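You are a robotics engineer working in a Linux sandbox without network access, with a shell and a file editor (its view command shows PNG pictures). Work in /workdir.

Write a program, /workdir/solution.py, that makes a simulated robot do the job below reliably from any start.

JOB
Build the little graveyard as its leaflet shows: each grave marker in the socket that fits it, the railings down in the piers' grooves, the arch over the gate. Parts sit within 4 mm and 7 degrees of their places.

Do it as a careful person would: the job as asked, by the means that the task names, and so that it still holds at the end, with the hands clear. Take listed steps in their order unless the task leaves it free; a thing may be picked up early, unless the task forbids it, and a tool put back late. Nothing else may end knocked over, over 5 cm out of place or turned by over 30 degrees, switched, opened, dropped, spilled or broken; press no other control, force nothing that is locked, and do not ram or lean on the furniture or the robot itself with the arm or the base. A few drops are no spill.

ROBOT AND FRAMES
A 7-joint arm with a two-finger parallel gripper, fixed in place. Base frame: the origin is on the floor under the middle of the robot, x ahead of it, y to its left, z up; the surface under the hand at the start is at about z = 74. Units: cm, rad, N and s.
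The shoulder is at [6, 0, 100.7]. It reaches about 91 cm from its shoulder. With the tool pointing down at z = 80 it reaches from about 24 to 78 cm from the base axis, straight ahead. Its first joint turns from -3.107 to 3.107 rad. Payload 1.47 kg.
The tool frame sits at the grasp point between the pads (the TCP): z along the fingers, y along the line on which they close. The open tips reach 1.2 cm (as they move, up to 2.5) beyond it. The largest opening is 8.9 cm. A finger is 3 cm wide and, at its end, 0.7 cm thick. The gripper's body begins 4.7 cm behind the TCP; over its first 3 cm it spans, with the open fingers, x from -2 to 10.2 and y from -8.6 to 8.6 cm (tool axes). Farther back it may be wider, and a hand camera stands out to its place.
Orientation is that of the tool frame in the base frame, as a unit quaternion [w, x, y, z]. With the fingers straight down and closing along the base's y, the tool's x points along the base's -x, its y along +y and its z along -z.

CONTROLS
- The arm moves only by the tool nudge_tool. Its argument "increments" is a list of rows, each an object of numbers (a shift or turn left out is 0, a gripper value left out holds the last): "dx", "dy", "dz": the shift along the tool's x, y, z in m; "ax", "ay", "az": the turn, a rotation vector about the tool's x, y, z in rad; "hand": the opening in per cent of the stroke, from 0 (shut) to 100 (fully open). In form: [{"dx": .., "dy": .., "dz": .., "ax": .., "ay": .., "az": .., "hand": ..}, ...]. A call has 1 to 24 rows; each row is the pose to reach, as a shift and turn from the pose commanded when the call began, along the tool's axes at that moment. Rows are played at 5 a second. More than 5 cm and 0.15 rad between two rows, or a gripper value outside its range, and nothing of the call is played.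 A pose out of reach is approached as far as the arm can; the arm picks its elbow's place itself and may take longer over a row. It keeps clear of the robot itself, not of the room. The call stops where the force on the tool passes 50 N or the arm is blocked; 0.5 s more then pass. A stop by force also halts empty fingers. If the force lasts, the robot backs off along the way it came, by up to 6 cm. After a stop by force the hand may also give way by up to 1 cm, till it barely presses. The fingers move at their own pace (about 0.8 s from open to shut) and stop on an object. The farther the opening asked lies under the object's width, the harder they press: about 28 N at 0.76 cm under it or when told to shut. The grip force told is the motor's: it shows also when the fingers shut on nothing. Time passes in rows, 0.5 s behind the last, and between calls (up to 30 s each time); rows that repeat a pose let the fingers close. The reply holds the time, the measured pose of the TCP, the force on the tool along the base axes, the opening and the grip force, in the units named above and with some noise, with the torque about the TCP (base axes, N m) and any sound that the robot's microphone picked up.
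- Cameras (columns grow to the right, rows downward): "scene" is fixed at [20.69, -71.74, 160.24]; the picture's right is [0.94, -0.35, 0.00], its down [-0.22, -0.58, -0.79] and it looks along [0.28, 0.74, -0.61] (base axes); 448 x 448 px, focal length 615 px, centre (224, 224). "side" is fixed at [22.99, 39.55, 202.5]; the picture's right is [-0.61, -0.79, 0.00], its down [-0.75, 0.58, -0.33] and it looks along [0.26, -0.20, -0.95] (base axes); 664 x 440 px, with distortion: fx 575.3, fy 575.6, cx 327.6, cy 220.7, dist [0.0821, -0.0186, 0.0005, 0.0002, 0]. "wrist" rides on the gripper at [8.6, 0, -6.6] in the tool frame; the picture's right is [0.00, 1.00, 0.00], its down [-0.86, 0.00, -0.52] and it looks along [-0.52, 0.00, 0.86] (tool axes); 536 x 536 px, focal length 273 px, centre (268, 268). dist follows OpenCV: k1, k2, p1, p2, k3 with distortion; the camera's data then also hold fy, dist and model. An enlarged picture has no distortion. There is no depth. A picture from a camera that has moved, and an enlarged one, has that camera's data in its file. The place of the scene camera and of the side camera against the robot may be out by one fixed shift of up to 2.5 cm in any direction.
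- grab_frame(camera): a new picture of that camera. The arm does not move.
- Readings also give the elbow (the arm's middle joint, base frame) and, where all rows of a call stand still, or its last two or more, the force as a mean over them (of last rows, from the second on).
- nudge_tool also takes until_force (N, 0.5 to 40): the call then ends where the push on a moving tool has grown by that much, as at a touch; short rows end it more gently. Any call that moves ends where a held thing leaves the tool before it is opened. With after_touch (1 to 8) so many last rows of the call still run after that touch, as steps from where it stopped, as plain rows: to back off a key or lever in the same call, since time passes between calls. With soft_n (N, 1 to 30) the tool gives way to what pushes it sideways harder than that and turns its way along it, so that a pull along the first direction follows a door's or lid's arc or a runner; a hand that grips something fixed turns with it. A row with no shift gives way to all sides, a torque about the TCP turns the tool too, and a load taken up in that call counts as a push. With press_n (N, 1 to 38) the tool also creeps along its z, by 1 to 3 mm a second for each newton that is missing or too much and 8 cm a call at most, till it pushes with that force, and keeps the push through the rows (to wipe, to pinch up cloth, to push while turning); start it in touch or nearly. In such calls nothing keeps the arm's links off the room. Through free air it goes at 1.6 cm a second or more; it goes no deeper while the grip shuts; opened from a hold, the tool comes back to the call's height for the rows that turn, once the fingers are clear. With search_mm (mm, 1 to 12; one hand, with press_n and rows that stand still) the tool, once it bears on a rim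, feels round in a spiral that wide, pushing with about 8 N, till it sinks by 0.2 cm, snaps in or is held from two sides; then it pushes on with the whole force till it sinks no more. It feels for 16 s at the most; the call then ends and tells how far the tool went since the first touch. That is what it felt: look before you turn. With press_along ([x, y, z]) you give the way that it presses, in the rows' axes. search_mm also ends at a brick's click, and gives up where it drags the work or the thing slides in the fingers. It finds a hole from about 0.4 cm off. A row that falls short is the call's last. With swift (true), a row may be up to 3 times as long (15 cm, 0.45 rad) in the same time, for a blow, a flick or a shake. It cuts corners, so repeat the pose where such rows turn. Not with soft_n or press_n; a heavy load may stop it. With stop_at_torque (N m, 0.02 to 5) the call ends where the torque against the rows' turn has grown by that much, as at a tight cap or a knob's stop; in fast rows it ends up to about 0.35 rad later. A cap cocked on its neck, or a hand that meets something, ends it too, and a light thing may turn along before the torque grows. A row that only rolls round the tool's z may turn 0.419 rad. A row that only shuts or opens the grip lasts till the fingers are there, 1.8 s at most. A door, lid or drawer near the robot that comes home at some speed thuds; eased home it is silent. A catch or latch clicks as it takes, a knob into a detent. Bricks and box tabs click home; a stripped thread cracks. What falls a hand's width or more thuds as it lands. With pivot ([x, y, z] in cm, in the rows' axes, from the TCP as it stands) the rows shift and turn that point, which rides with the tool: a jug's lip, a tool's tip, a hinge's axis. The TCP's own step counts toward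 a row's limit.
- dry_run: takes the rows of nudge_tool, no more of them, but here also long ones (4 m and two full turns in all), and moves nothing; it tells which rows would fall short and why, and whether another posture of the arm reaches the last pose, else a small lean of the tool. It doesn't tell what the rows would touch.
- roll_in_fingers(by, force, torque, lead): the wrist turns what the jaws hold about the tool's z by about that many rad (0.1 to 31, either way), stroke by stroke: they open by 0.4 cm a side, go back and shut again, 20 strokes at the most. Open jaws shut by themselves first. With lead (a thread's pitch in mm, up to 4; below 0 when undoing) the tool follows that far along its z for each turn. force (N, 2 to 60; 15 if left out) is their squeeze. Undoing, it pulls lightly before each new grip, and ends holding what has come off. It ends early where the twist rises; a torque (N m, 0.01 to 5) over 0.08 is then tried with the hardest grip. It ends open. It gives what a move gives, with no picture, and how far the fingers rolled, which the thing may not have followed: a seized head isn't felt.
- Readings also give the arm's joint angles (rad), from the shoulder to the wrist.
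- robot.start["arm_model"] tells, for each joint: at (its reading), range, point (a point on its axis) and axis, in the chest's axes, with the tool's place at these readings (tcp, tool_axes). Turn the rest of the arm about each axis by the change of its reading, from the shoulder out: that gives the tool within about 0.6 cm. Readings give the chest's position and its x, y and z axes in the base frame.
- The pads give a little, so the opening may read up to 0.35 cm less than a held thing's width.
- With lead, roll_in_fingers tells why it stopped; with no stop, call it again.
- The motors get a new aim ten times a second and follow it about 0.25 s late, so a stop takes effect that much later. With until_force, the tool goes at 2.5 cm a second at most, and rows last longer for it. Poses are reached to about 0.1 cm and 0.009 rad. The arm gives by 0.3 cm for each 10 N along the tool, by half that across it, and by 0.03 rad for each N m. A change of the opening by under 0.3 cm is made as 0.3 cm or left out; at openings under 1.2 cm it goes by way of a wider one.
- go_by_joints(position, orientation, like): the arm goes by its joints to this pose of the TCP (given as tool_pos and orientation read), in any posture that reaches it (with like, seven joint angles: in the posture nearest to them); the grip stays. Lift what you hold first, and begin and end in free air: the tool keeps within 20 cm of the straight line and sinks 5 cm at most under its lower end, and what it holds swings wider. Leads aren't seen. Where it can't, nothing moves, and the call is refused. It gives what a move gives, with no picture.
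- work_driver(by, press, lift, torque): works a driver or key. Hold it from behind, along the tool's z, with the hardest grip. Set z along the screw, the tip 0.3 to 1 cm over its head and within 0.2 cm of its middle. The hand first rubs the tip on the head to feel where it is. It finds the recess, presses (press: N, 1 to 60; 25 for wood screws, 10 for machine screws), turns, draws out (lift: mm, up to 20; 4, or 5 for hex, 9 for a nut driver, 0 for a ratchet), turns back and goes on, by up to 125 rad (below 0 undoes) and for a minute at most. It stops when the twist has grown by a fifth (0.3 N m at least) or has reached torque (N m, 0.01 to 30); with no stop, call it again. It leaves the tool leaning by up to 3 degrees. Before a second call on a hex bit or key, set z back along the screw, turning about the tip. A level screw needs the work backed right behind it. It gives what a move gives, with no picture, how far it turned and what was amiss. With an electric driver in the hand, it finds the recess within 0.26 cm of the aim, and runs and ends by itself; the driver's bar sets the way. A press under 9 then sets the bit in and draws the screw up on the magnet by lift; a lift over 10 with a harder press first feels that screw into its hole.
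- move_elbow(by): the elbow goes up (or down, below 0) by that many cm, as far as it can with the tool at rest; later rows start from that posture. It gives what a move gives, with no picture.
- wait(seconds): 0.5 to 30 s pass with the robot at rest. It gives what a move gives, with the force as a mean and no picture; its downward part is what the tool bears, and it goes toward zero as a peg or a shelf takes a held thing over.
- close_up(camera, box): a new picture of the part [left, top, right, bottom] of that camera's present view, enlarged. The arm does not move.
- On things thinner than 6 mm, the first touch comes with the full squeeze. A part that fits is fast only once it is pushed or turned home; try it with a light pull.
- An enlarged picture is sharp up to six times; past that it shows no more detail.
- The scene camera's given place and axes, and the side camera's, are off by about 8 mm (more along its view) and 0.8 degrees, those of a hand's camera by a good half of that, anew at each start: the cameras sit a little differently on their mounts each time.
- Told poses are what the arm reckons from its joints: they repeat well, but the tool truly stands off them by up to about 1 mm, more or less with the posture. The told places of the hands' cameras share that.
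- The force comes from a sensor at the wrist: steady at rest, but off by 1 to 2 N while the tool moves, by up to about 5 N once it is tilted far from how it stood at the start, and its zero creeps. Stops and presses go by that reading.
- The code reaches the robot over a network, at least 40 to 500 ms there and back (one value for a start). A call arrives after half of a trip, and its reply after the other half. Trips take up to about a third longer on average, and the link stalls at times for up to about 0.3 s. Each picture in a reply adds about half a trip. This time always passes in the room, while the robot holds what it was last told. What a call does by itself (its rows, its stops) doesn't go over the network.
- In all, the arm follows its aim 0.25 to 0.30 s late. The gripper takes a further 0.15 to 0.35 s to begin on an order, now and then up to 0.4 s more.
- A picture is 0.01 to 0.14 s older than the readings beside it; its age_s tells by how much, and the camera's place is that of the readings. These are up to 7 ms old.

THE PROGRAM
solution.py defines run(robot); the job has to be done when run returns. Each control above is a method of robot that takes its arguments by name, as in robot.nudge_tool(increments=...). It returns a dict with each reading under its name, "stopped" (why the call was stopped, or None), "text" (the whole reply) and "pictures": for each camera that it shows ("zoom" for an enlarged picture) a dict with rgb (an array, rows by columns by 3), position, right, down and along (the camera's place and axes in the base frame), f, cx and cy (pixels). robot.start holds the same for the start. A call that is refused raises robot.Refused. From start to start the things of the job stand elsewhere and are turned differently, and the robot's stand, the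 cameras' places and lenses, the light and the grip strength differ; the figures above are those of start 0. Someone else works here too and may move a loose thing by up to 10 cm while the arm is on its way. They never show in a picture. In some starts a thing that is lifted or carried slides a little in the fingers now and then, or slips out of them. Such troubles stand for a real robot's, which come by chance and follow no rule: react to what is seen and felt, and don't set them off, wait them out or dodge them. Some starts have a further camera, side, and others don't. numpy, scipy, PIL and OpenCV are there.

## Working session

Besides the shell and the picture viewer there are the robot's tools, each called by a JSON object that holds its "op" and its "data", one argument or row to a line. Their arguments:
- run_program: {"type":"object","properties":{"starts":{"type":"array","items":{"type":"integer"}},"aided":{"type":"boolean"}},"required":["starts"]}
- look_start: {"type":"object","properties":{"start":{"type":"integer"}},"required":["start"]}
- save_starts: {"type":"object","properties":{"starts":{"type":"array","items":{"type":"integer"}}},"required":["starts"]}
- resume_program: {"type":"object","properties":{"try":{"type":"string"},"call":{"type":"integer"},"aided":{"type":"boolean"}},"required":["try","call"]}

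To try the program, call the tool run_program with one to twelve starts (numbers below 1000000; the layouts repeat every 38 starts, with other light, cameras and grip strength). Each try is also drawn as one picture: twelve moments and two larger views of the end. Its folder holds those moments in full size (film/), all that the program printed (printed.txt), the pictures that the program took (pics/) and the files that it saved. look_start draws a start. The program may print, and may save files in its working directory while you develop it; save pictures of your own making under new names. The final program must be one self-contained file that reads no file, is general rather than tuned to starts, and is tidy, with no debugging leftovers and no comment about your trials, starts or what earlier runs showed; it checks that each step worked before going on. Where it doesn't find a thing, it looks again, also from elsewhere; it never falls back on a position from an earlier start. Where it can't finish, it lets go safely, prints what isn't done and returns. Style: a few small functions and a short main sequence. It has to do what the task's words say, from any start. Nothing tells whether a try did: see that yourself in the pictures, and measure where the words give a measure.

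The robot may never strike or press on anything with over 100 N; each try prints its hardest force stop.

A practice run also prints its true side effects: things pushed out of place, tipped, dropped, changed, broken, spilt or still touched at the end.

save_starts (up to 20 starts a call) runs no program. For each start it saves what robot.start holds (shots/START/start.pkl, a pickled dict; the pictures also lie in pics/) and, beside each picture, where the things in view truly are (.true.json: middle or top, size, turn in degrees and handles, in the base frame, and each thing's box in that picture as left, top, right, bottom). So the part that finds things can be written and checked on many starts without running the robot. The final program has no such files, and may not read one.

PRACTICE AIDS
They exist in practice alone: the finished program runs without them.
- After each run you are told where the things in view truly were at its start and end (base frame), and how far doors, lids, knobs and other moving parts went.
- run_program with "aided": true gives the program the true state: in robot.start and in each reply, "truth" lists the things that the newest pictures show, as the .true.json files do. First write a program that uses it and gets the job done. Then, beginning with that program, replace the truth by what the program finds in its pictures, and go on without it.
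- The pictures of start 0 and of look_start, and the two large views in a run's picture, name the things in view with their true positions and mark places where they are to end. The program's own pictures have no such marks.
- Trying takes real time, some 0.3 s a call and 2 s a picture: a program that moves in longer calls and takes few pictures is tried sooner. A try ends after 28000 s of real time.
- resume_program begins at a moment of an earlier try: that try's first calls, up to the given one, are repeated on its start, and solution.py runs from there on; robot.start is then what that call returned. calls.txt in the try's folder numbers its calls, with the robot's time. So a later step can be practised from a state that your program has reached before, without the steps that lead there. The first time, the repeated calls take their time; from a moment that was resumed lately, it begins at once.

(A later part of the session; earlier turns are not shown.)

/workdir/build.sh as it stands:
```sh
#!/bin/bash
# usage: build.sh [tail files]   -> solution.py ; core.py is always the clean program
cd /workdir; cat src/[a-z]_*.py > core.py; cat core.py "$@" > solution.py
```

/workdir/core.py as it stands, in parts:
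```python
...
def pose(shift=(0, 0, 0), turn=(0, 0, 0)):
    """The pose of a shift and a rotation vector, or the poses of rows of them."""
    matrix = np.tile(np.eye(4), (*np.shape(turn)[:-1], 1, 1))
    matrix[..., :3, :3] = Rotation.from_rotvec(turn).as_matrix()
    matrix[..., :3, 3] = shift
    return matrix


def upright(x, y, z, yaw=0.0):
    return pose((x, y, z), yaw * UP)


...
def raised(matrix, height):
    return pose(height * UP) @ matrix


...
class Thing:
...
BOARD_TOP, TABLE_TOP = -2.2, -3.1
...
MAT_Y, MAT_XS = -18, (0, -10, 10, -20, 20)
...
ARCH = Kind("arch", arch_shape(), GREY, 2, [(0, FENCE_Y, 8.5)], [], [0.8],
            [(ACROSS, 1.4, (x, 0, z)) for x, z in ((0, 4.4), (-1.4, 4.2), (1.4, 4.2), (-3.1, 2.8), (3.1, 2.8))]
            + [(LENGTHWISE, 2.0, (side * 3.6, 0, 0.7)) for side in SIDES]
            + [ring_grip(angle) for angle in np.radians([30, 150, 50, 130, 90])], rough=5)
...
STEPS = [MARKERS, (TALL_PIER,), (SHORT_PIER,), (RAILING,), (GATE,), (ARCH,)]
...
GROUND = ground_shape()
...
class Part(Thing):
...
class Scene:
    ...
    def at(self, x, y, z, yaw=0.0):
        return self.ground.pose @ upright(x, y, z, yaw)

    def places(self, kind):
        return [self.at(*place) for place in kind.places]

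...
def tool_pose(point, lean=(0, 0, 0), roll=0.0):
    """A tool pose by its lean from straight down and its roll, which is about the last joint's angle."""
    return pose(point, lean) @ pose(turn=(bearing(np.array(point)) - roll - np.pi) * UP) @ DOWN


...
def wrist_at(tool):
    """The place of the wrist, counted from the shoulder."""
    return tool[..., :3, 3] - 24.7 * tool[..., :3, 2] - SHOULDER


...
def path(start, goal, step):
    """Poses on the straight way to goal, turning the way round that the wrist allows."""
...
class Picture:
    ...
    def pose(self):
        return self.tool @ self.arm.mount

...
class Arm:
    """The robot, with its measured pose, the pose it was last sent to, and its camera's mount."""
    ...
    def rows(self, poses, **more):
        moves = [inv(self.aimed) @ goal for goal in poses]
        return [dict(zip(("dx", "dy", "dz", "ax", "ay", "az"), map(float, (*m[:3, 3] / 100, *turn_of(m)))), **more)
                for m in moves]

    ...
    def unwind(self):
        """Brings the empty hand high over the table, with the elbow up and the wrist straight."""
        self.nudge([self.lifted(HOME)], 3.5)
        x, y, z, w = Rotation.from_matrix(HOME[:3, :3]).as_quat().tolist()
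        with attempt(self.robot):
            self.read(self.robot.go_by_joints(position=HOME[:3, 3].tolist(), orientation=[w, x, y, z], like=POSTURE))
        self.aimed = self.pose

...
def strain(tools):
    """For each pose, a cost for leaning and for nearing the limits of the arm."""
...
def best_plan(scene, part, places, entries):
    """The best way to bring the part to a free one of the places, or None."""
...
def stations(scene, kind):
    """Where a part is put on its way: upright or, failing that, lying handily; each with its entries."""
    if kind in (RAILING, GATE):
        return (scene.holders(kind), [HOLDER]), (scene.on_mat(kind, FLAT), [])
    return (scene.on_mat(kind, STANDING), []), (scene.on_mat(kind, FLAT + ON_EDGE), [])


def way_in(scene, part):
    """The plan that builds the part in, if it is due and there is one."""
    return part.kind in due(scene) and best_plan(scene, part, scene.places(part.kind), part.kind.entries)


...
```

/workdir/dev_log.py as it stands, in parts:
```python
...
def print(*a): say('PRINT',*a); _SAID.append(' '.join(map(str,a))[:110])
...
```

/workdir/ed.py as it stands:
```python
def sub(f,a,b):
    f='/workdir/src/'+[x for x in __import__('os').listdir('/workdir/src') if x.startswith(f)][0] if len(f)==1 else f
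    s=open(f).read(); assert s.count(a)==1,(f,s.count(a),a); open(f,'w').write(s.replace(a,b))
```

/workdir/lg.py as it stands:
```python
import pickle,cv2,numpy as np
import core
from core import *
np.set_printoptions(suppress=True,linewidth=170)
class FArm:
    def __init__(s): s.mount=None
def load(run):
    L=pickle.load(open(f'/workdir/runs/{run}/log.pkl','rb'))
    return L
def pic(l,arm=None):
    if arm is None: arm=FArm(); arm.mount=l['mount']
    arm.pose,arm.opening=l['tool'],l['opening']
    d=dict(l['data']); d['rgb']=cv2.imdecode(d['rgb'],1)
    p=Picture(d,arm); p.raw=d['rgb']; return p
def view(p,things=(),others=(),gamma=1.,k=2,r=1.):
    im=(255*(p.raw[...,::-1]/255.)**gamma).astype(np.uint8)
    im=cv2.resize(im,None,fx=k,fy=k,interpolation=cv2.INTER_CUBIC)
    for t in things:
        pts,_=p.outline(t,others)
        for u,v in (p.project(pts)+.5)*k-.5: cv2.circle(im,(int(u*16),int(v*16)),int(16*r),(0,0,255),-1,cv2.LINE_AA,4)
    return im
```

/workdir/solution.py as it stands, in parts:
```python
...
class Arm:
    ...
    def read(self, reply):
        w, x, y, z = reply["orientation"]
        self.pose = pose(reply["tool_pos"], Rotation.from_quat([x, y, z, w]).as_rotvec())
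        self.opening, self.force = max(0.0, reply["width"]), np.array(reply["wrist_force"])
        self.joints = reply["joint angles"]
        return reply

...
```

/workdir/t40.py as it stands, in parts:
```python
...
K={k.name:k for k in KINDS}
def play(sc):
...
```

```bash
cd /workdir; sed -n 550,590p runs/018_start53/log.txt | cut -c1-260; grep -h "sent\|fell short\|short" runs/018_start53/calls.txt | head; sed -n 448,458p runs/018_start53/calls.txt | cut -c1-400
```

```text
== arch D [53.  19.6 80.6] tilt 16 w 2.0 d 0.17 tip 0.0 pick lean 14 roll 0.4 cam -0.2 put lean 60 roll -1.1 cam 0.9 goal [37.7 17.  75.2] call 414 [573s]
  t1029 c416 travel op 3.4 uf None -> [56.66 23.21 91.15] err [0.07 0.   0.05] rot 0.2 F [ 0.2  0.1 -0.3] w 3.39 q3567 [-0.2  0.2  1.4  0.3]  
   fit p122 confirm arch share 0.83 d [-0.02  0.01  0.04] [-0.3 -0.1 -0.1] at [53.89 19.61 77.56] | true-est [ 0.09  0.07 -0.23] tilt 16 est 15.9 yaw 0
   fit p122 confirm arch share 0.83 d [0.03 0.01 0.04] [-0.3 -0.1 -0.1] at [53.89 19.61 77.56] | true-est [ 0.09  0.07 -0.23] tilt 16 est 15.9 yaw 0
  t1031 c418 pick op None uf None -> [56.66 23.21 91.16] err [ 0.09 -0.02  0.05] rot 0.4 F [ 0.3  0.1 -0.2] w 3.39 q3567 [-0.2  0.2  1.4  0.3]  
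  t1037 c420 pick op None uf 6.0 -> [55.66 23.19 80.27] err [ 0.09 -0.03  0.11] rot 0.5 F [ 1.4 -0.4  1.7] w 3.39 q3567 [-0.1  0.2  1.1  0.3]  
   fit p123 confirm arch share 0.92 d [0.07 0.04 0.01] [-0.1 -0.1  0.2] at [53.96 19.65 77.58] | true-est [ 0.02  0.02 -0.25] tilt 16 est 15.9 yaw 0
   fit p123 confirm arch share 0.92 d [0.02 0.02 0.01] [-0.1 -0.1  0.2] at [53.96 19.65 77.58] | true-est [ 0.02  0.02 -0.25] tilt 16 est 15.9 yaw 0
  t1039 c422 pick op None uf None -> [55.63 23.21 80.27] err [ 0.01 -0.05  0.1 ] rot 0.3 F [ 0.7 -0.5  2.3] w 3.39 q3567 [-0.1  0.2  1.1  0.3]  
  t1041 c423 deepen op None uf 3 -> [55.59 23.23 80.28] err [-0.04 -0.02  0.39] rot 0.1 F [ 0.4 -0.6  1.4] w 3.39 q3567 [-0.1  0.2  1.1  0.3] TOUCH 
  t1042 c424 deepen op None uf None -> [55.59 23.27 80.29] err [ 0.    0.04 -0.09] rot 0.0 F [ 0.3  0.3 -0.1] w 3.39 q3567 [-0.1  0.2  1.1  0.3]  
  t1045 c425 pick op 0 uf None -> [55.6  23.28 80.37] err [0.01 0.04 0.02] rot 0.0 F [ 0.3  0.2 -0.4] w 1.98 q3567 [-0.1  0.2  1.1  0.3]  
  t1048 c426 pick op None uf None -> [55.63 23.32 91.2 ] err [ 0.04  0.08 -0.02] rot 0.3 F [ 0.3  0.  -0.9] w 1.98 q3567 [-0.2  0.2  1.4  0.3]  
  t1056 c428 travel op None uf None -> [34.05 14.99 91.59] err [0.04 0.08 0.01] rot 0.4 F [ 0.2 -0.5 -1.6] w 2.05 q3567 [-0.4  1.   1.1 -2.3]  
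  t1058 c430 travel op None uf None -> [34.05 14.84 91.57] err [ 0.04 -0.07 -0.01] rot 0.3 F [ 0.2 -0.5 -1.6] w 2.05 q3567 [-0.4  1.   1.1 -2.4]  
   fit p124 sight arch share 0.80 d [ 0.06 -0.03 -0.03] [-0.2  0.5  1.6] at [37.7  16.89 89.35] | true-est [ 0.09  0.19 -0.23] tilt 92 est 90.5 yaw -0
   fit p124 sight arch share 0.77 d [ 0.07 -0.02 -0.12] [-0.1  1.6  1.4] at [37.7  16.89 89.28] | true-est [ 0.08  0.2  -0.24] tilt 92 est 88.9 yaw -1
   fit p124 sight arch share 0.68 d [ 0.05 -0.01 -0.08] [-0.3  0.5  0.7] at [37.71 16.86 89.31] | true-est [ 0.02  0.22 -0.12] tilt 92 est 91.6 yaw -1
   slide [ 0.04 -0.09  0.03] [-1.5  0.5  0.7] | true-est [ 0.09  0.19 -0.23] tilt 92 est 90.5 yaw -0
  t1070 c433 lower op None uf 4 -> [34.14 14.84 77.92] err [ 0.05 -0.02 -0.01] rot 0.2 F [-0.1 -0.4 -1.4] w 2.05 q3567 [-0.4  1.4  1.2 -2.9]  
   lower to 0.50 got 0.50
  t1071 c434 lower op None uf 4 -> [34.19 14.83 77.68] err [ 0.1  -0.03  0.95] rot 0.2 F [ 0.1 -0.7 -0.4] w 1.98 q3567 [-0.4  1.4  1.2 -2.9] TOUCH 
   lower to -0.70 got 0.26
  t1074 c435 put op 3.0 uf None -> [34.18 14.84 77.68] err [-0.01  0.01  0.  ] rot 0.0 F [ 0.  -0.5 -0.9] w 3.04 q3567 [-0.4  1.4  1.2 -2.9]  
  t1078 c436 put op None uf None -> [34.32  8.11 90.85] err [-0.03  0.02 -0.02] rot 0.1 F [ 0.  -0.6 -1.1] w 3.04 q3567 [-0.5  0.8  1.3 -2.4]  
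  t1082 c437 travel op None uf None -> [31.96 17.93 94.37] err [-0.05  0.   -0.  ] rot 0.3 F [ 0.5 -0.2 -0.5] w 3.04 q3567 [ 0.3  0.2  1.1 -2.1]  
  t1087 c439 travel op None uf None -> [40.68 20.11 94.38] err [-0.09  0.04  0.01] rot 0.4 F [ 0.6  0.  -0.4] w 3.04 q3567 [ 0.5  0.1  1.  -0.7]  
  t1089 c441 travel op None uf None -> [40.82 20.06 94.35] err [ 0.05 -0.01 -0.02] rot 0.6 F [ 0.5  0.  -0.5] w 3.04 q3567 [ 0.5  0.1  1.  -0.7]  
  t1093 c443 travel op None uf None -> [44.46 11.82 94.41] err [0.09 0.01 0.04] rot 0.3 F [ 0.6  0.  -0.5] w 3.04 q3567 [0.6 0.1 1.  0.5]  
  t1096 c445 travel op None uf None -> [44.36 11.75 94.38] err [-0.01 -0.06  0.01] rot 0.3 F [ 0.7 -0.1 -0.6] w 3.04 q3567 [0.6 0.1 1.  0.5]  
  t1100 c447 travel op None uf None -> [36.79  6.82 94.36] err [-0.05 -0.03 -0.01] rot 0.3 F [ 0.6 -0.1 -0.7] w 3.04 q3567 [0.6 0.4 1.1 1.6]  
  t1103 c449 travel op None uf None -> [36.82  6.83 94.36] err [-0.02 -0.02 -0.01] rot 0.4 F [ 0.6 -0.1 -0.6] w 3.04 q3567 [0.2 0.1 1.1 1.8]  
   sift p128 examine arch 0.76 at [37.8 13.9 75. ] | true-est [ 0.13  0.14 -0.18] tilt 95 est 94.5 yaw 0
   sift p128 <genexpr> arch 0.76 at [37.8 13.9 75. ] | true-est [ 0.13  0.14 -0.18] tilt 95 est 94.5 yaw 0
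== arch B [37.8 13.9 75. ] tilt 94 w 1.9 d 0.35 tip 0.0 pick lean 58 roll -0.2 cam 0.8 put lean 61 roll -0.7 cam -0.3 goal [37.7 17.  74.2] call 450 [610s]
  t1118 c452 travel op 3.3 uf None -> [34.88  8.4  91.87] err [ 0.98 -0.53  0.88] rot 32.6 F [ 0.9 -0.7 -0.9] w 3.33 q3567 [-1.5 -1.5  1.2  0.7]  
  t1119 c453 travel op 3.3 uf None -> [34.97  8.47 91.87] err [ 1.07 -0.46  0.88] rot 31.0 F [ 0.8 -0.7 -1.1] w 3.33 q3567 [-1.5 -1.6  1.2  0.7]  
PRINT a move fell short
  t1121 c454 let_go op 4.33 uf None -> [34.97  8.46 91.87] err [ 0.   -0.01  0.  ] rot 0.2 F [ 0.7 -0.6 -1.4] w 4.35 q3567 [-1.5 -1.6  1.2  0.7]  
  t1122 c455 run op None uf None -> [34.34  7.83 93.01] err [ 1.77  1.21 -1.86] rot 0.2 F [ 0.8 -0.7 -1.1] w 4.35 q3567 [-1.4 -1.4  1.2  0.7]  
== survey call 455 [614s]
448 1101.5 s move_elbow
449 1102.8 s nudge_tool
450 1103.0 s close_up
451 1116.7 s nudge_tool
452 1117.6 s nudge_tool
453 1118.6 s nudge_tool
454 1121.0 s nudge_tool
455 1122.3 s nudge_tool
456 1123.9 s nudge_tool
457 1126.8 s go_by_joints
458 1133.0 s nudge_tool
```

```bash
cd /workdir; cat > dev_reach.py <<'EOF'


def run(robot):
    arm = Arm(robot); arm.unwind()
    first = True
    for lean in (20, 30, 40, 50, 60):
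        for z in (76, 91):
            out = []
            for r in (24, 27, 30, 33, 36, 39, 42):
                goal = tool_pose((6 + r, 0, z), (0, -np.radians(lean), 0), 0.0)
                top = raised(goal, 95 - z)
                poses = path(arm.aimed, top, 4)[::2] + [top] + path(top, goal, 4)
                rep = robot.dry_run(increments=arm.rows(poses[-24:]))
                if first: print(rep); first = False
                w = wrist_at(goal)
                out.append(f"r{norm(w[:2]):.0f}/{w[2]:.0f}: " + rep['text'][:110].replace('\n', ' '))
            print(lean, z, *out, sep='\n   ', file=open('reach.txt', 'a'))
EOF
./build.sh dev_reach.py
```

```text
(no output)
```

{"op": "run_program", "data": {
  "starts": [53],
  "aided": true
}}

```text
start 53: the program ran to its end; ended at 21 s after 72 calls; force stops 0; side effects: none; picture: runs/019_start53/film.png
truly, at the start (base frame, cm): short corner pier middle [51.3, 37.5, 79.0], turned -90.0 degrees; tall gate pier middle [60.8, 45.5, 80.3], turned 0.0 degrees; tall gate pier middle [60.3, -1.5, 80.3], turned -90.0 degrees; short corner pier middle [51.8, 45.0, 79.0], turned 0.0 degrees; fence railing middle [69.3, 38.5, 77.4], turned -90.0 degrees; fence railing middle [69.3, 26.5, 77.4], turned -90.0 degrees; graveyard gate middle [69.3, 15.5, 78.6], turned -90.0 degrees; gate arch middle [73.8, 0.8, 78.0], turned 123.0 degrees; round headstone middle [72.7, -9.8, 78.3], turned -105.0 degrees; pointed obelisk middle [62.7, 38.3, 79.8], turned -42.0 degrees; grave cross middle [40.7, 10.0, 78.1], turned -180.0 degrees; graveyard ground middle [55.8, 17.0, 76.2], turned -90.0 degrees; little graveyard board middle [61.8, 17.0, 75.0], turned -90.0 degrees
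truly, at the end (base frame, cm): short corner pier middle [51.3, 37.5, 79.0], turned -90.0 degrees; tall gate pier middle [60.8, 45.5, 80.3], turned 0.0 degrees; tall gate pier middle [60.3, -1.5, 80.3], turned -90.0 degrees; short corner pier middle [51.8, 45.0, 79.0], turned 0.0 degrees; fence railing middle [69.3, 38.5, 77.4], turned -90.0 degrees; fence railing middle [69.3, 26.5, 77.4], turned -90.0 degrees; graveyard gate middle [69.3, 15.5, 78.6], turned -90.0 degrees; gate arch middle [73.8, 0.8, 78.0], turned 123.0 degrees; round headstone middle [72.7, -9.8, 78.3], turned -105.0 degrees; pointed obelisk middle [62.7, 38.3, 79.8], turned -42.0 degrees; grave cross middle [40.7, 10.0, 78.1], turned -180.0 degrees; graveyard ground middle [55.8, 17.0, 76.2], turned -90.0 degrees; little graveyard board middle [61.8, 17.0, 75.0], turned -90.0 degrees; tea towel middle [54.8, -30.3, 76.0], its own corners [[54.1, -43.5, 74.1], [60.7, -32.1, 74.2], [49.1, -19.8, 74.1], [52.0, -38.7, 75.9]], 23% lying open
{'stopped': None, 'text': 'would fall short: row 9, 10, 11 (row 9: joint 2, 4 at its end (1 is at the shoulder); short by 1.5 cm and 0.0 rad; another posture of the arm reaches the last pose)', 'would fall short': 'row 9, 10, 11 (row 9: joint 2, 4 at its end (1 is at the shoulder); short by 1.5 cm and 0.0 rad; another posture of the arm reaches the last pose)', 'truth': [{'name': 'short corner pier', 'centre': [51.3, 37.5, 79.0], 'size': [2.0, 2.0, 8.2], 'yaw': -90.0, 'tilt': 0, 'foot_top_z': [74.9, 83.1]}, {'name': 'tall gate pier', 'centre': [60.8, 45.5, 80.3], 'size': [2.0, 2.0, 10.9], 'yaw': 0.0, 'tilt': 0, 'foot_top_z': [74.9, 85.8]}, {'name': 'tall gate pier', 'centre': [60.3, -1.5, 80.3], 'size': [2.0, 2.0, 10.9], 'yaw': -90.0, 'tilt': 0, 'foot_top_z': [74.9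, 85.8]}, {'name': 'short corner pier', 'centre': [51.8, 45.0, 79.0], 'size': [2.0, 2.0, 8.2], 'yaw': 0.0, 'tilt': 0, 'foot_top_z': [74.9, 83.1]}, {'name': 'fence railing', 'centre': [69.3, 38.5, 77.4], 'size': [6.5, 0.5, 5.0], 'yaw': -90.0, 'tilt': 0, 'foot_top_z': [74.9, 79.9]}, {'name': 'fence railing', 'centre': [69.3, 26.5, 77.4], 'size': [6.5, 0.5, 5.0], 'yaw': -90.0, 'tilt': 0, 'foot_top_z': [74.9, 79.9]}, {'name': 'graveyard gate', 'centre': [69.3, 15.5, 78.6], 'size': [4.7, 0.5, 7.4], 'yaw': -90.0, 'tilt': 0, 'foot_top_z': [74.9, 82.3]}, {'name': 'gate arch', 'centre': [73.8, 0.8, 78.0], 'size': [9.2, 2.0, 6.3], 'yaw': 123.0, 'tilt': 0, 'foot_top_z': [74.9, 81.2]}, {'name': 'round headstone', 'centre': [72.7, -9.8, 78.3], 'size': [3.6, 1.2, 6.8], 'yaw': -105.0, 'tilt': 0, 'foot_top_z': [74.9, 81.7]}, {'name': 'pointed obelisk', 'centre': [62.7, 38.3, 79.8], 'size': [3.0, 2.6, 9.8], 'yaw': -42.0, 'tilt': 0, 'foot_top_z': [74.9, 84.7]}, {'name': 'grave cross', 'centre': [40.7, 10.0, 78.1], 'size': [4.0, 1.6, 8.2], 'yaw': -180.0, 'tilt': 0, 'foot_top_z': [74.0, 82.2]}, {'name': 'graveyard ground', 'centre': [55.8, 17.0, 76.2], 'size': [26.0, 16.0, 2.6], 'yaw': -90.0, 'tilt': 0, 'foot_top_z': [74.9, 77.5]}, {'name': 'little graveyard board', 'centre': [61.8, 17.0, 75.0], 'size': [66.0, 30.0, 2.1], 'yaw': -90.0, 'tilt': 0, 'foot_top_z': [74.0, 76.1]}, {'name': 'tea towel', 'centre': [54.8, -30.3, 76.0], 'corners': [[47.2, -40.2, 75.9], [61.2, -40.7, 74.8], [61.9, -23.4, 75.8], [50.2, -17.0, 74.1]], 'top_z': 81.6, 'own_corners': [[54.1, -43.5, 74.1], [60.7, -32.1, 74.2], [49.1, -19.8, 74.1], [52.0, -38.7, 75.9]], 'lies_open': 0.23}], 'pictures': {}}
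```

```bash
cd /workdir; cut -c1-125 runs/019_start53/reach.txt
```

```text
20
   76
   r16/-1: would fall short: row 9, 10, 11 (row 9: joint 2, 4 at its end (1 is at the shoulder); short by 1.5 cm and 0.0 
   r19/-1: every row is in reach
   r22/-1: every row is in reach
   r25/-1: every row is in reach
   r28/-1: every row is in reach
   r31/-1: every row is in reach
   r34/-1: every row is in reach
20
   91
   r16/14: every row is in reach
   r19/14: every row is in reach
   r22/14: every row is in reach
   r25/14: every row is in reach
   r28/14: every row is in reach
   r31/14: every row is in reach
   r34/14: every row is in reach
30
   76
   r12/-3: would fall short: row 8, 9, 10, 11, 12 (row 8: joint 2, 4 at its end (1 is at the shoulder); short by 0.9 cm a
   r15/-3: would fall short: row 8, 9, 10, 11 (row 8: joint 2, 4 at its end (1 is at the shoulder); short by 1.1 cm and 0
   r18/-3: every row is in reach
   r21/-3: every row is in reach
   r24/-3: every row is in reach
   r27/-3: every row is in reach
   r30/-3: every row is in reach
30
   91
   r12/12: would fall short: row 9 (row 9: joint 2, 4 at its end (1 is at the shoulder); short by 1.1 cm and 0.0 rad; ano
   r15/12: every row is in reach
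   r18/12: every row is in reach
   r21/12: every row is in reach
   r24/12: every row is in reach
   r27/12: every row is in reach
   r30/12: every row is in reach
40
   76
   r8/-6: would fall short: row 7, 8, 9, 10, 11, 12, 13 (row 7: joint 2, 4 at its end (1 is at the shoulder); short by 1
   r11/-6: would fall short: row 7, 8, 9, 10, 11, 12 (row 7: joint 4 at its end (1 is at the shoulder); short by 1.7 cm a
   r14/-6: would fall short: row 8, 9, 10, 11, 12 (row 8: joint 4 at its end (1 is at the shoulder); short by 0.7 cm and 
   r17/-6: every row is in reach
   r20/-6: every row is in reach
   r23/-6: every row is in reach
   r26/-6: every row is in reach
40
   91
   r8/9: would fall short: row 7, 8, 9, 10 (row 7: joint 2, 4 at its end (1 is at the shoulder); short by 1.4 cm and 0.
   r11/9: would fall short: row 7, 8, 9 (row 7: joint 4 at its end (1 is at the shoulder); short by 1.7 cm and 0.052 rad
   r14/9: would fall short: row 9 (row 9: joint 4 at its end (1 is at the shoulder); short by 0.9 cm and 0.0 rad; anothe
   r17/9: every row is in reach
   r20/9: every row is in reach
   r23/9: every row is in reach
   r26/9: every row is in reach
50
   76
   r5/-9: would fall short: row 7, 8, 9, 10, 11, 12, 13 (row 7: joint 4 at its end (1 is at the shoulder); short by 3.4 
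   r8/-9: would fall short: row 7, 8, 9, 10, 11, 12, 13 (row 7: joint 2, 4 at its end (1 is at the shoulder); short by 2
   r11/-9: would fall short: row 6, 7, 8, 9, 10, 11, 12 (row 6: joint 4 at its end (1 is at the shoulder); short by 1.0 c
   r14/-9: every row is in reach
   r17/-9: every row is in reach
   r20/-9: every row is in reach
   r23/-9: every row is in reach
50
   91
   r5/6: would fall short: row 7, 8, 9, 10 (row 7: joint 4 at its end (1 is at the shoulder); short by 3.4 cm and 0.122
   r8/6: would fall short: row 7, 8, 9, 10 (row 7: joint 2, 4 at its end (1 is at the shoulder); short by 2.5 cm and 0.
   r11/6: would fall short: row 6, 7, 8, 9 (row 6: joint 4 at its end (1 is at the shoulder); short by 1.0 cm and 0.035 
   r14/6: every row is in reach
   r17/6: every row is in reach
   r20/6: every row is in reach
   r23/6: every row is in reach
60
   76
   r3/-12: would fall short: row 7, 8, 9, 10, 11, 12, 13, 14 (row 7: joint 2, 4 at its end (1 is at the shoulder); short 
   r6/-12: would fall short: row 6, 7, 8, 9, 10, 11, 12, 13 (row 6: joint 4 at its end (1 is at the shoulder); short by 1
   r9/-12: would fall short: row 7, 8, 9, 10, 11, 12, 13 (row 7: joint 4 at its end (1 is at the shoulder); short by 2.8 
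   r12/-12: would fall short: row 10, 12, 13 (row 10: the arm would meet the robot's body; short by 3.8 cm and 0.0 rad; an
   r15/-12: would fall short: row 11, 12 (row 11: joint 5 at its end (1 is at the shoulder); short by 1.7 cm and 0.0 rad; 
   r18/-12: every row is in reach
   r21/-12: every row is in reach
60
   91
   r3/3: would fall short: row 7, 8, 9, 10, 11 (row 7: joint 2, 4 at its end (1 is at the shoulder); short by 2.3 cm an
   r6/3: would fall short: row 6, 7, 8, 9, 10 (row 6: joint 4 at its end (1 is at the shoulder); short by 1.1 cm and 0.
   r9/3: would fall short: row 7, 8, 9, 10 (row 7: joint 4 at its end (1 is at the shoulder); short by 2.8 cm and 0.157
   r12/3: every row is in reach
   r15/3: every row is in reach
   r18/3: every row is in reach
   r21/3: every row is in reach
```

```bash
cd /workdir; python3 - <<'EOF'
from ed import sub
sub('f','''    cramped = 22 - norm(wrist_at(tools)[..., :2], axis=-1)
    cost = lean + np.maximum(0, [lean - 0.5, roll - 2, 0.2 * (2.5 - spare), 0.15 * cramped]).sum(0)
    return np.where((spare > 0.8) & (roll < 2.75) & (lean < 1.12), cost, np.inf)''','''    radius = norm(wrist_at(tools)[..., :2], axis=-1)
    cost = lean + np.maximum(0, [lean - 0.5, roll - 2, 0.2 * (2.5 - spare), 0.15 * (22 - radius)]).sum(0)
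    return np.where((spare > 0.8) & (radius > 17) & (roll < 2.75) & (lean < 1.12), cost, np.inf)''')
EOF
./build.sh
cat > t43.py <<'EOF'
# onward plans from flat lies on the mat
from t40 import *
k=K[sys.argv[1]]
def scene_for(k,g):
    sc=Scene(Thing(GROUND,g),None,[],[])
    step=[i for i,st in enumerate(STEPS) if k in st][0]
    for st in STEPS[:step]:
        for kk in st: sc.parts+=[Part(kk.shape,pl,kk) for pl in sc.places(kk)]
    return sc
for gx,gy in ((55.8,17),(55.8,0),(60.8,-18)):
  g=upright(gx,gy,77.1,-np.pi/2)
  for x in (0,-10,10):
    out=[]; t0=time.time()
    for yaw in np.arange(8)*np.pi/4:
        sc=scene_for(k,g)
        post=upright(0,0,0,yaw)@pose(turn=(np.pi/2+.075*(k is ARCH),0,0))
        part=Part(k.shape,sc.at(x,MAT_Y,TABLE_TOP-Thing(k.shape,post).bottom)@post,k); sc.parts.append(part)
        p=way_in(sc,part); t='A'
        if not p: p=best_plan(sc,part,*stations(sc,k)[0]); t='B'
        out.append(f'{t}w{p.width}d{p.depth}' if p else '-')
    print(gx,gy,x,out,f'{time.time()-t0:.0f}s',flush=True)
EOF
OMP_NUM_THREADS=1 timeout 550 python3 t43.py arch
```

```text
55.8 17 0 ['Bw1.9d0.35', 'Bw1.9d0.35', '-', 'Bw1.9d0.35', '-', 'Bw1.9d0.35', 'Bw1.9d0.35', 'Bw1.9d0.35'] 17s
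55.8 17 -10 ['Bw1.9d0.35', 'Bw1.9d0.35', 'Bw1.9d0.35', 'Bw1.9d0.35', '-', 'Bw1.9d0.35', 'Bw1.9d0.35', 'Bw1.9d0.35'] 18s
55.8 17 10 ['Bw1.9d0.35', 'Bw1.9d0.35', 'Bw1.9d0.35', 'Bw1.9d0.35', '-', 'Bw1.9d0.35', 'Bw1.9d0.35', 'Bw1.9d0.35'] 14s
55.8 0 0 ['Bw1.9d0.35', 'Bw1.9d0.35', 'Bw1.9d0.35', 'Bw1.9d0.35', '-', 'Bw1.9d0.35', 'Bw1.9d0.35', 'Bw1.9d0.35'] 14s
55.8 0 -10 ['Bw1.9d0.35', 'Bw1.9d0.35', 'Bw1.9d0.35', 'Bw1.9d0.35', '-', 'Bw1.9d0.35', 'Bw1.9d0.35', 'Bw1.9d0.35'] 14s
55.8 0 10 ['Bw1.9d0.35', 'Bw1.9d0.35', 'Bw1.9d0.35', 'Bw1.9d0.35', '-', 'Bw1.9d0.35', 'Bw1.9d0.35', 'Bw1.9d0.35'] 14s
60.8 -18 0 ['Bw1.9d0.35', 'Bw1.9d0.35', 'Bw1.9d0.35', 'Bw1.9d0.35', '-', 'Bw1.9d0.35', 'Bw1.9d0.35', 'Bw1.9d0.35'] 11s
60.8 -18 -10 ['Bw1.9d0.35', 'Bw1.9d0.35', 'Bw1.9d0.35', 'Bw1.9d0.35', '-', 'Bw1.9d0.35', 'Bw1.9d0.35', 'Bw1.9d0.35'] 12s
60.8 -18 10 ['Bw1.9d0.35', 'Bw1.9d0.35', 'Bw1.9d0.35', 'Bw1.9d0.35', '-', 'Bw1.9d0.35', 'Bw1.9d0.35', 'Bw1.9d0.35'] 12s
```

```bash
cd /workdir; python3 - <<'EOF'
from ed import sub
sub('f','''strain(puts) + low_camera + tried
''','''strain(puts) + low_camera + np.where(tried < 3, tried, np.inf)
''')
EOF
./build.sh
cat > t44.py <<'EOF'
from t40 import *
L=load('018_start53')
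for idx in (2,3):
    g,grass,n,parts=[l for l in L if 'scene' in l][idx]['scene']
    sc=Scene(Thing(GROUND,g),grass,[Part(K[n].shape,p,K[n]) for n,p in parts],[])
    ex=[l for l in L if 'examine' in l['who']]
    f=[x for l in L[122:123] for x in l.get('fits',[]) if x[1]=='arch'][-1]
    sc.parts.append(Part(ARCH.shape,f[3],ARCH))
    print(len(sc.parts),play(sc),flush=True)
EOF
(OMP_NUM_THREADS=1 timeout 500 python3 t44.py > o1.txt 2>&1 &) ; OMP_NUM_THREADS=1 timeout 550 python3 t27.py > o2.txt; cat o1.txt; grep -c . o2.txt; grep -B3 NONE o2.txt
```

```text
11 ['arc>[  0 -18]D w2.0 d0.17', 'arc>[ 10 -18]D w2.0 d0.55', 'arc>[-10 -18]B w1.9 d0.35', 'arc', 'done']
11 ['arc>[  0 -18]D w2.0 d0.17', 'arc>[ 10 -18]D w2.0 d0.55', 'arc>[-10 -18]B w1.9 d0.35', 'arc', 'done']
108
```

```bash
cd /workdir; cat > lint.py <<'EOF'
import ast,re,collections
s=open('solution.py').read(); t=ast.parse(s)
defs=set()
for n in ast.walk(t):
    if isinstance(n,(ast.FunctionDef,ast.ClassDef)): defs.add(n.name)
    elif isinstance(n,ast.Name) and isinstance(n.ctx,ast.Store): defs.add(n.id)
    elif isinstance(n,ast.alias): defs.add(n.asname or n.name)
    elif isinstance(n,ast.Attribute) and isinstance(n.ctx,ast.Store): defs.add(n.attr)
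    elif isinstance(n,ast.arg): defs.add(n.arg)
used={n.id for n in ast.walk(t) if isinstance(n,ast.Name) and isinstance(n.ctx,ast.Load)}|{n.attr for n in ast.walk(t) if isinstance(n,ast.Attribute) and isinstance(n.ctx,ast.Load)}
print('unused',defs-used); print('lines',s.count('\n'),'longest',max(map(len,s.split('\n'))))
print([(n.name,n.end_lineno-n.lineno) for n in ast.walk(t) if isinstance(n,ast.FunctionDef) and n.end_lineno-n.lineno>20])
EOF
python3 lint.py; python3 - <<'EOF'
from ed import sub
sub('a','from itertools import product, zip_longest','from itertools import product')
EOF
./build.sh; python3 lint.py
```

```text
unused {'run', '_', '__init__', 'zip_longest'}
lines 1310 longest 123
[('fit', 22), ('best_plan', 25), ('match', 22)]
unused {'__init__', 'run', '_'}
lines 1310 longest 123
[('fit', 22), ('best_plan', 25), ('match', 22)]
```

{"op": "run_program", "data": {
  "starts": [100,101,102,103,104,105,106,107,108,109,110,111]
}}

```text
start 100: the simulator could not run this start; take another

start 101: the simulator could not run this start; take another

start 102: the simulator could not run this start; take another

start 103: the simulator could not run this start; take another

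start 104: the simulator could not run this start; take another

start 105: the simulator could not run this start; take another

start 106: the program ran to its end; ended at 902 s after 344 calls; force stops 0; side effects: none; picture: runs/020_start106/film.png
truly, at the start (base frame, cm): short corner pier middle [51.3, 37.5, 79.0], turned -90.0 degrees; tall gate pier middle [60.8, 45.5, 80.3], turned 0.0 degrees; tall gate pier middle [60.3, -1.5, 80.3], turned -90.0 degrees; short corner pier middle [51.8, 45.0, 79.0], turned 0.0 degrees; fence railing middle [69.3, 38.5, 77.4], turned -90.0 degrees; fence railing middle [69.3, 26.5, 77.4], turned -90.0 degrees; graveyard gate middle [69.3, 15.5, 78.6], turned -90.0 degrees; gate arch middle [70.0, 7.5, 78.0], turned 179.0 degrees; round headstone middle [70.8, -10.5, 78.3], turned 95.0 degrees; pointed obelisk middle [60.3, 36.5, 79.8], turned -60.0 degrees; grave cross middle [40.5, 8.4, 78.1], turned 148.0 degrees; graveyard ground middle [55.8, 17.0, 76.2], turned -90.0 degrees
truly, at the end (base frame, cm): short corner pier middle [50.6, 5.8, 79.6], turned -88.0 degrees; tall gate pier middle [50.6, 20.6, 81.0], turned 90.0 degrees; tall gate pier middle [50.6, 13.5, 81.0], turned -91.0 degrees; short corner pier middle [50.6, 28.3, 79.6], turned 90.0 degrees; fence railing middle [50.6, 9.7, 79.6], turned -90.0 degrees; fence railing middle [50.7, 24.5, 79.6], turned -90.0 degrees; graveyard gate middle [50.6, 17.0, 79.6], turned -90.0 degrees; gate arch middle [50.7, 17.0, 88.7], turned -90.0 degrees; round headstone middle [60.0, 24.8, 78.9], turned 91.0 degrees; pointed obelisk middle [60.0, 17.0, 80.4], turned -90.0 degrees; grave cross middle [60.0, 9.3, 79.6], turned -90.0 degrees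; tea towel middle [54.8, -30.3, 76.0], its own corners [[54.1, -43.5, 74.1], [60.7, -32.1, 74.2], [49.1, -19.8, 74.1], [52.0, -38.7, 75.9]], 23% lying open; graveyard ground middle [55.8, 17.0, 76.2], turned -90.0 degrees; little graveyard board middle [61.8, 17.0, 75.0], turned -90.0 degrees

start 107: the program ran to its end; ended at 986 s after 343 calls; force stops 0; side effects: none; picture: runs/020_start107/film.png
truly, at the start (base frame, cm): short corner pier middle [51.3, 17.5, 79.0], turned -90.0 degrees; tall gate pier middle [60.8, 25.5, 80.3], turned 0.0 degrees; tall gate pier middle [60.3, -21.5, 80.3], turned -90.0 degrees; short corner pier middle [51.8, 25.0, 79.0], turned 0.0 degrees; fence railing middle [69.3, 18.5, 77.4], turned -90.0 degrees; fence railing middle [69.3, 6.5, 77.4], turned -90.0 degrees; graveyard gate middle [69.3, -4.5, 78.6], turned -90.0 degrees; gate arch middle [72.8, -17.1, 78.0], turned -144.0 degrees; round headstone middle [69.0, -33.0, 78.3], turned 97.0 degrees; pointed obelisk middle [58.2, 18.5, 79.8], turned 91.0 degrees; grave cross middle [49.3, -21.7, 79.0], turned -15.0 degrees; tea towel middle [54.8, -50.3, 76.0], its own corners [[54.2, -63.5, 74.1], [60.8, -52.1, 74.2], [49.1, -39.8, 74.1], [52.1, -58.7, 75.9]], 23% lying open
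truly, at the end (base frame, cm): short corner pier middle [50.6, -14.1, 79.6], turned -90.0 degrees; tall gate pier middle [50.7, 0.6, 81.0], turned -90.0 degrees; tall gate pier middle [50.7, -6.5, 81.0], turned -90.0 degrees; short corner pier middle [50.7, 8.2, 79.6], turned -89.0 degrees; fence railing middle [50.7, 4.3, 79.6], turned -90.0 degrees; fence railing middle [50.6, -10.3, 79.6], turned -91.0 degrees; graveyard gate middle [50.6, -3.0, 79.6], turned -90.0 degrees; gate arch middle [50.7, -3.0, 88.7], turned -90.0 degrees; round headstone middle [60.1, 4.9, 78.9], turned 89.0 degrees; pointed obelisk middle [60.1, -3.0, 80.4], turned 150.0 degrees; grave cross middle [60.1, -10.7, 79.6], turned 90.0 degrees; tea towel middle [54.8, -50.3, 76.0], its own corners [[54.2, -63.5, 74.1], [60.8, -52.1, 74.2], [49.1, -39.8, 74.1], [52.1, -58.7, 75.9]], 23% lying open; graveyard ground middle [55.8, -3.0, 76.2], turned -90.0 degrees; little graveyard board middle [61.8, -3.0, 75.0], turned -90.0 degrees

start 108: the program did not end by itself; ended at 172 s after 76 calls; force stops 0; side effects: none; picture: runs/020_start108/film.png
truly, at the start (base frame, cm): short corner pier middle [56.3, 2.5, 79.0], turned -90.0 degrees; tall gate pier middle [65.8, 10.5, 80.3], turned 0.0 degrees; tall gate pier middle [65.3, -36.5, 80.3], turned -90.0 degrees; short corner pier middle [56.8, 10.0, 79.0], turned 0.0 degrees; fence railing middle [74.3, 3.5, 77.4], turned -90.0 degrees; fence railing middle [74.3, -8.5, 77.4], turned -90.0 degrees; graveyard gate middle [74.3, -19.5, 78.6], turned -90.0 degrees; gate arch middle [76.7, -29.0, 78.0], turned -3.0 degrees; round headstone middle [67.6, -40.8, 78.3], turned 16.0 degrees; pointed obelisk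 middle [63.0, 3.3, 79.8], turned 17.0 degrees; grave cross middle [55.2, -45.4, 79.0], turned -107.0 degrees
truly, at the end (base frame, cm): short corner pier middle [56.3, 2.5, 79.0], turned -90.0 degrees; tall gate pier middle [65.8, 10.5, 80.3], turned 0.0 degrees; tall gate pier middle [65.3, -36.5, 80.3], turned -90.0 degrees; short corner pier middle [56.8, 10.0, 79.0], turned 0.0 degrees; fence railing middle [74.3, 3.5, 77.4], turned -90.0 degrees; fence railing middle [74.3, -8.5, 77.4], turned -90.0 degrees; graveyard gate middle [74.3, -19.5, 78.6], turned -90.0 degrees; gate arch middle [76.7, -29.0, 78.0], turned -3.0 degrees; round headstone middle [67.6, -40.8, 78.3], turned 16.0 degrees; pointed obelisk middle [63.0, 3.3, 79.8], turned 17.0 degrees; grave cross middle [55.2, -45.4, 79.0], turned -107.0 degrees; graveyard ground middle [60.8, -18.0, 76.2], turned -90.0 degrees; little graveyard board middle [66.8, -18.0, 75.0], turned -90.0 degrees; little graveyard leaflet middle [94.5, -19.1, 87.3], turned -89.0 degrees

start 109: the simulator could not run this start; take another

start 110: the simulator could not run this start; take another

start 111: the simulator could not run this start; take another
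```

```bash
cd /workdir; free -m; df -h /workdir /tmp | cat; ps aux --sort=-%mem | head -8 | cut -c1-200; ls runs | tail -8; ls -la runs/020_start108; cat runs/020_start108/printed.txt; tail -12 runs/020_start108/calls.txt; du -sh runs; for s in 106 107; do echo == $s; cat runs/020_start$s/printed.txt; done; cmp core.py solution.py && echo clean
```

```text
               total        used        free      shared  buff/cache   available
Mem:            3984         299        3757          13         102        3685
Swap:              0           0           0
Filesystem      Size  Used Avail Use% Mounted on
/dev/vda        252G  7.5G   74G  10% /
/dev/vda        252G  7.5G   74G  10% /
USER       PID %CPU %MEM    VSZ   RSS TTY      STAT START   TIME COMMAND
root         1  0.5  0.3  66332 14068 ?        S<Ll 16:45   2:22 /process_api --firecracker-init --addr 0.0.0.0:2024 --max-ws-buffer-size 32768 --block-local-connections --log-vsock-port 5002 --contro
agent     6319  0.0  0.1   7112  4228 ?        R    23:41   0:00 ps aux --sort=-%mem
agent     6321  0.0  0.0   7696  3408 ?        S    23:41   0:00 cut -c1-200
agent     6312  0.0  0.0   6020  3232 ?        S    23:41   0:00 bash /dev/fd/3
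agent     6320  0.0  0.0   7696  3220 ?        S    23:41   0:00 head -8
agent      445  0.0  0.0   6020  3212 ?        Ss   16:45   0:00 bash /dev/fd/3
020_start104
020_start105
020_start106
020_start107
020_start108
020_start109
020_start110
020_start111
total 1364
drwxr-xr-x  4 agent agent    4096 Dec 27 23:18 .
drwxr-xr-x 90 agent agent    4096 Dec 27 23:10 ..
-rw-r--r--  1 agent agent    1559 Jan  1  1970 calls.txt
drwxr-xr-x  2 agent agent    4096 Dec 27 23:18 film
-rw-r--r--  1 agent agent 1313456 Jan  1  1970 film.png
drwxr-xr-x  2 agent agent    4096 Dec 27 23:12 pics
-rw-r--r--  1 agent agent       0 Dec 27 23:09 printed.txt
-rw-r--r--  1 agent agent   60256 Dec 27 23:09 solution.py
65 152.8 s nudge_tool
66 153.0 s close_up
67 157.3 s nudge_tool
68 158.7 s move_elbow
69 160.1 s nudge_tool
70 160.3 s close_up
71 164.4 s nudge_tool
72 164.7 s close_up
73 169.0 s nudge_tool
74 170.1 s move_elbow
75 171.5 s nudge_tool
76 171.7 s close_up
5.7G	runs
== 106
== 107
clean
```

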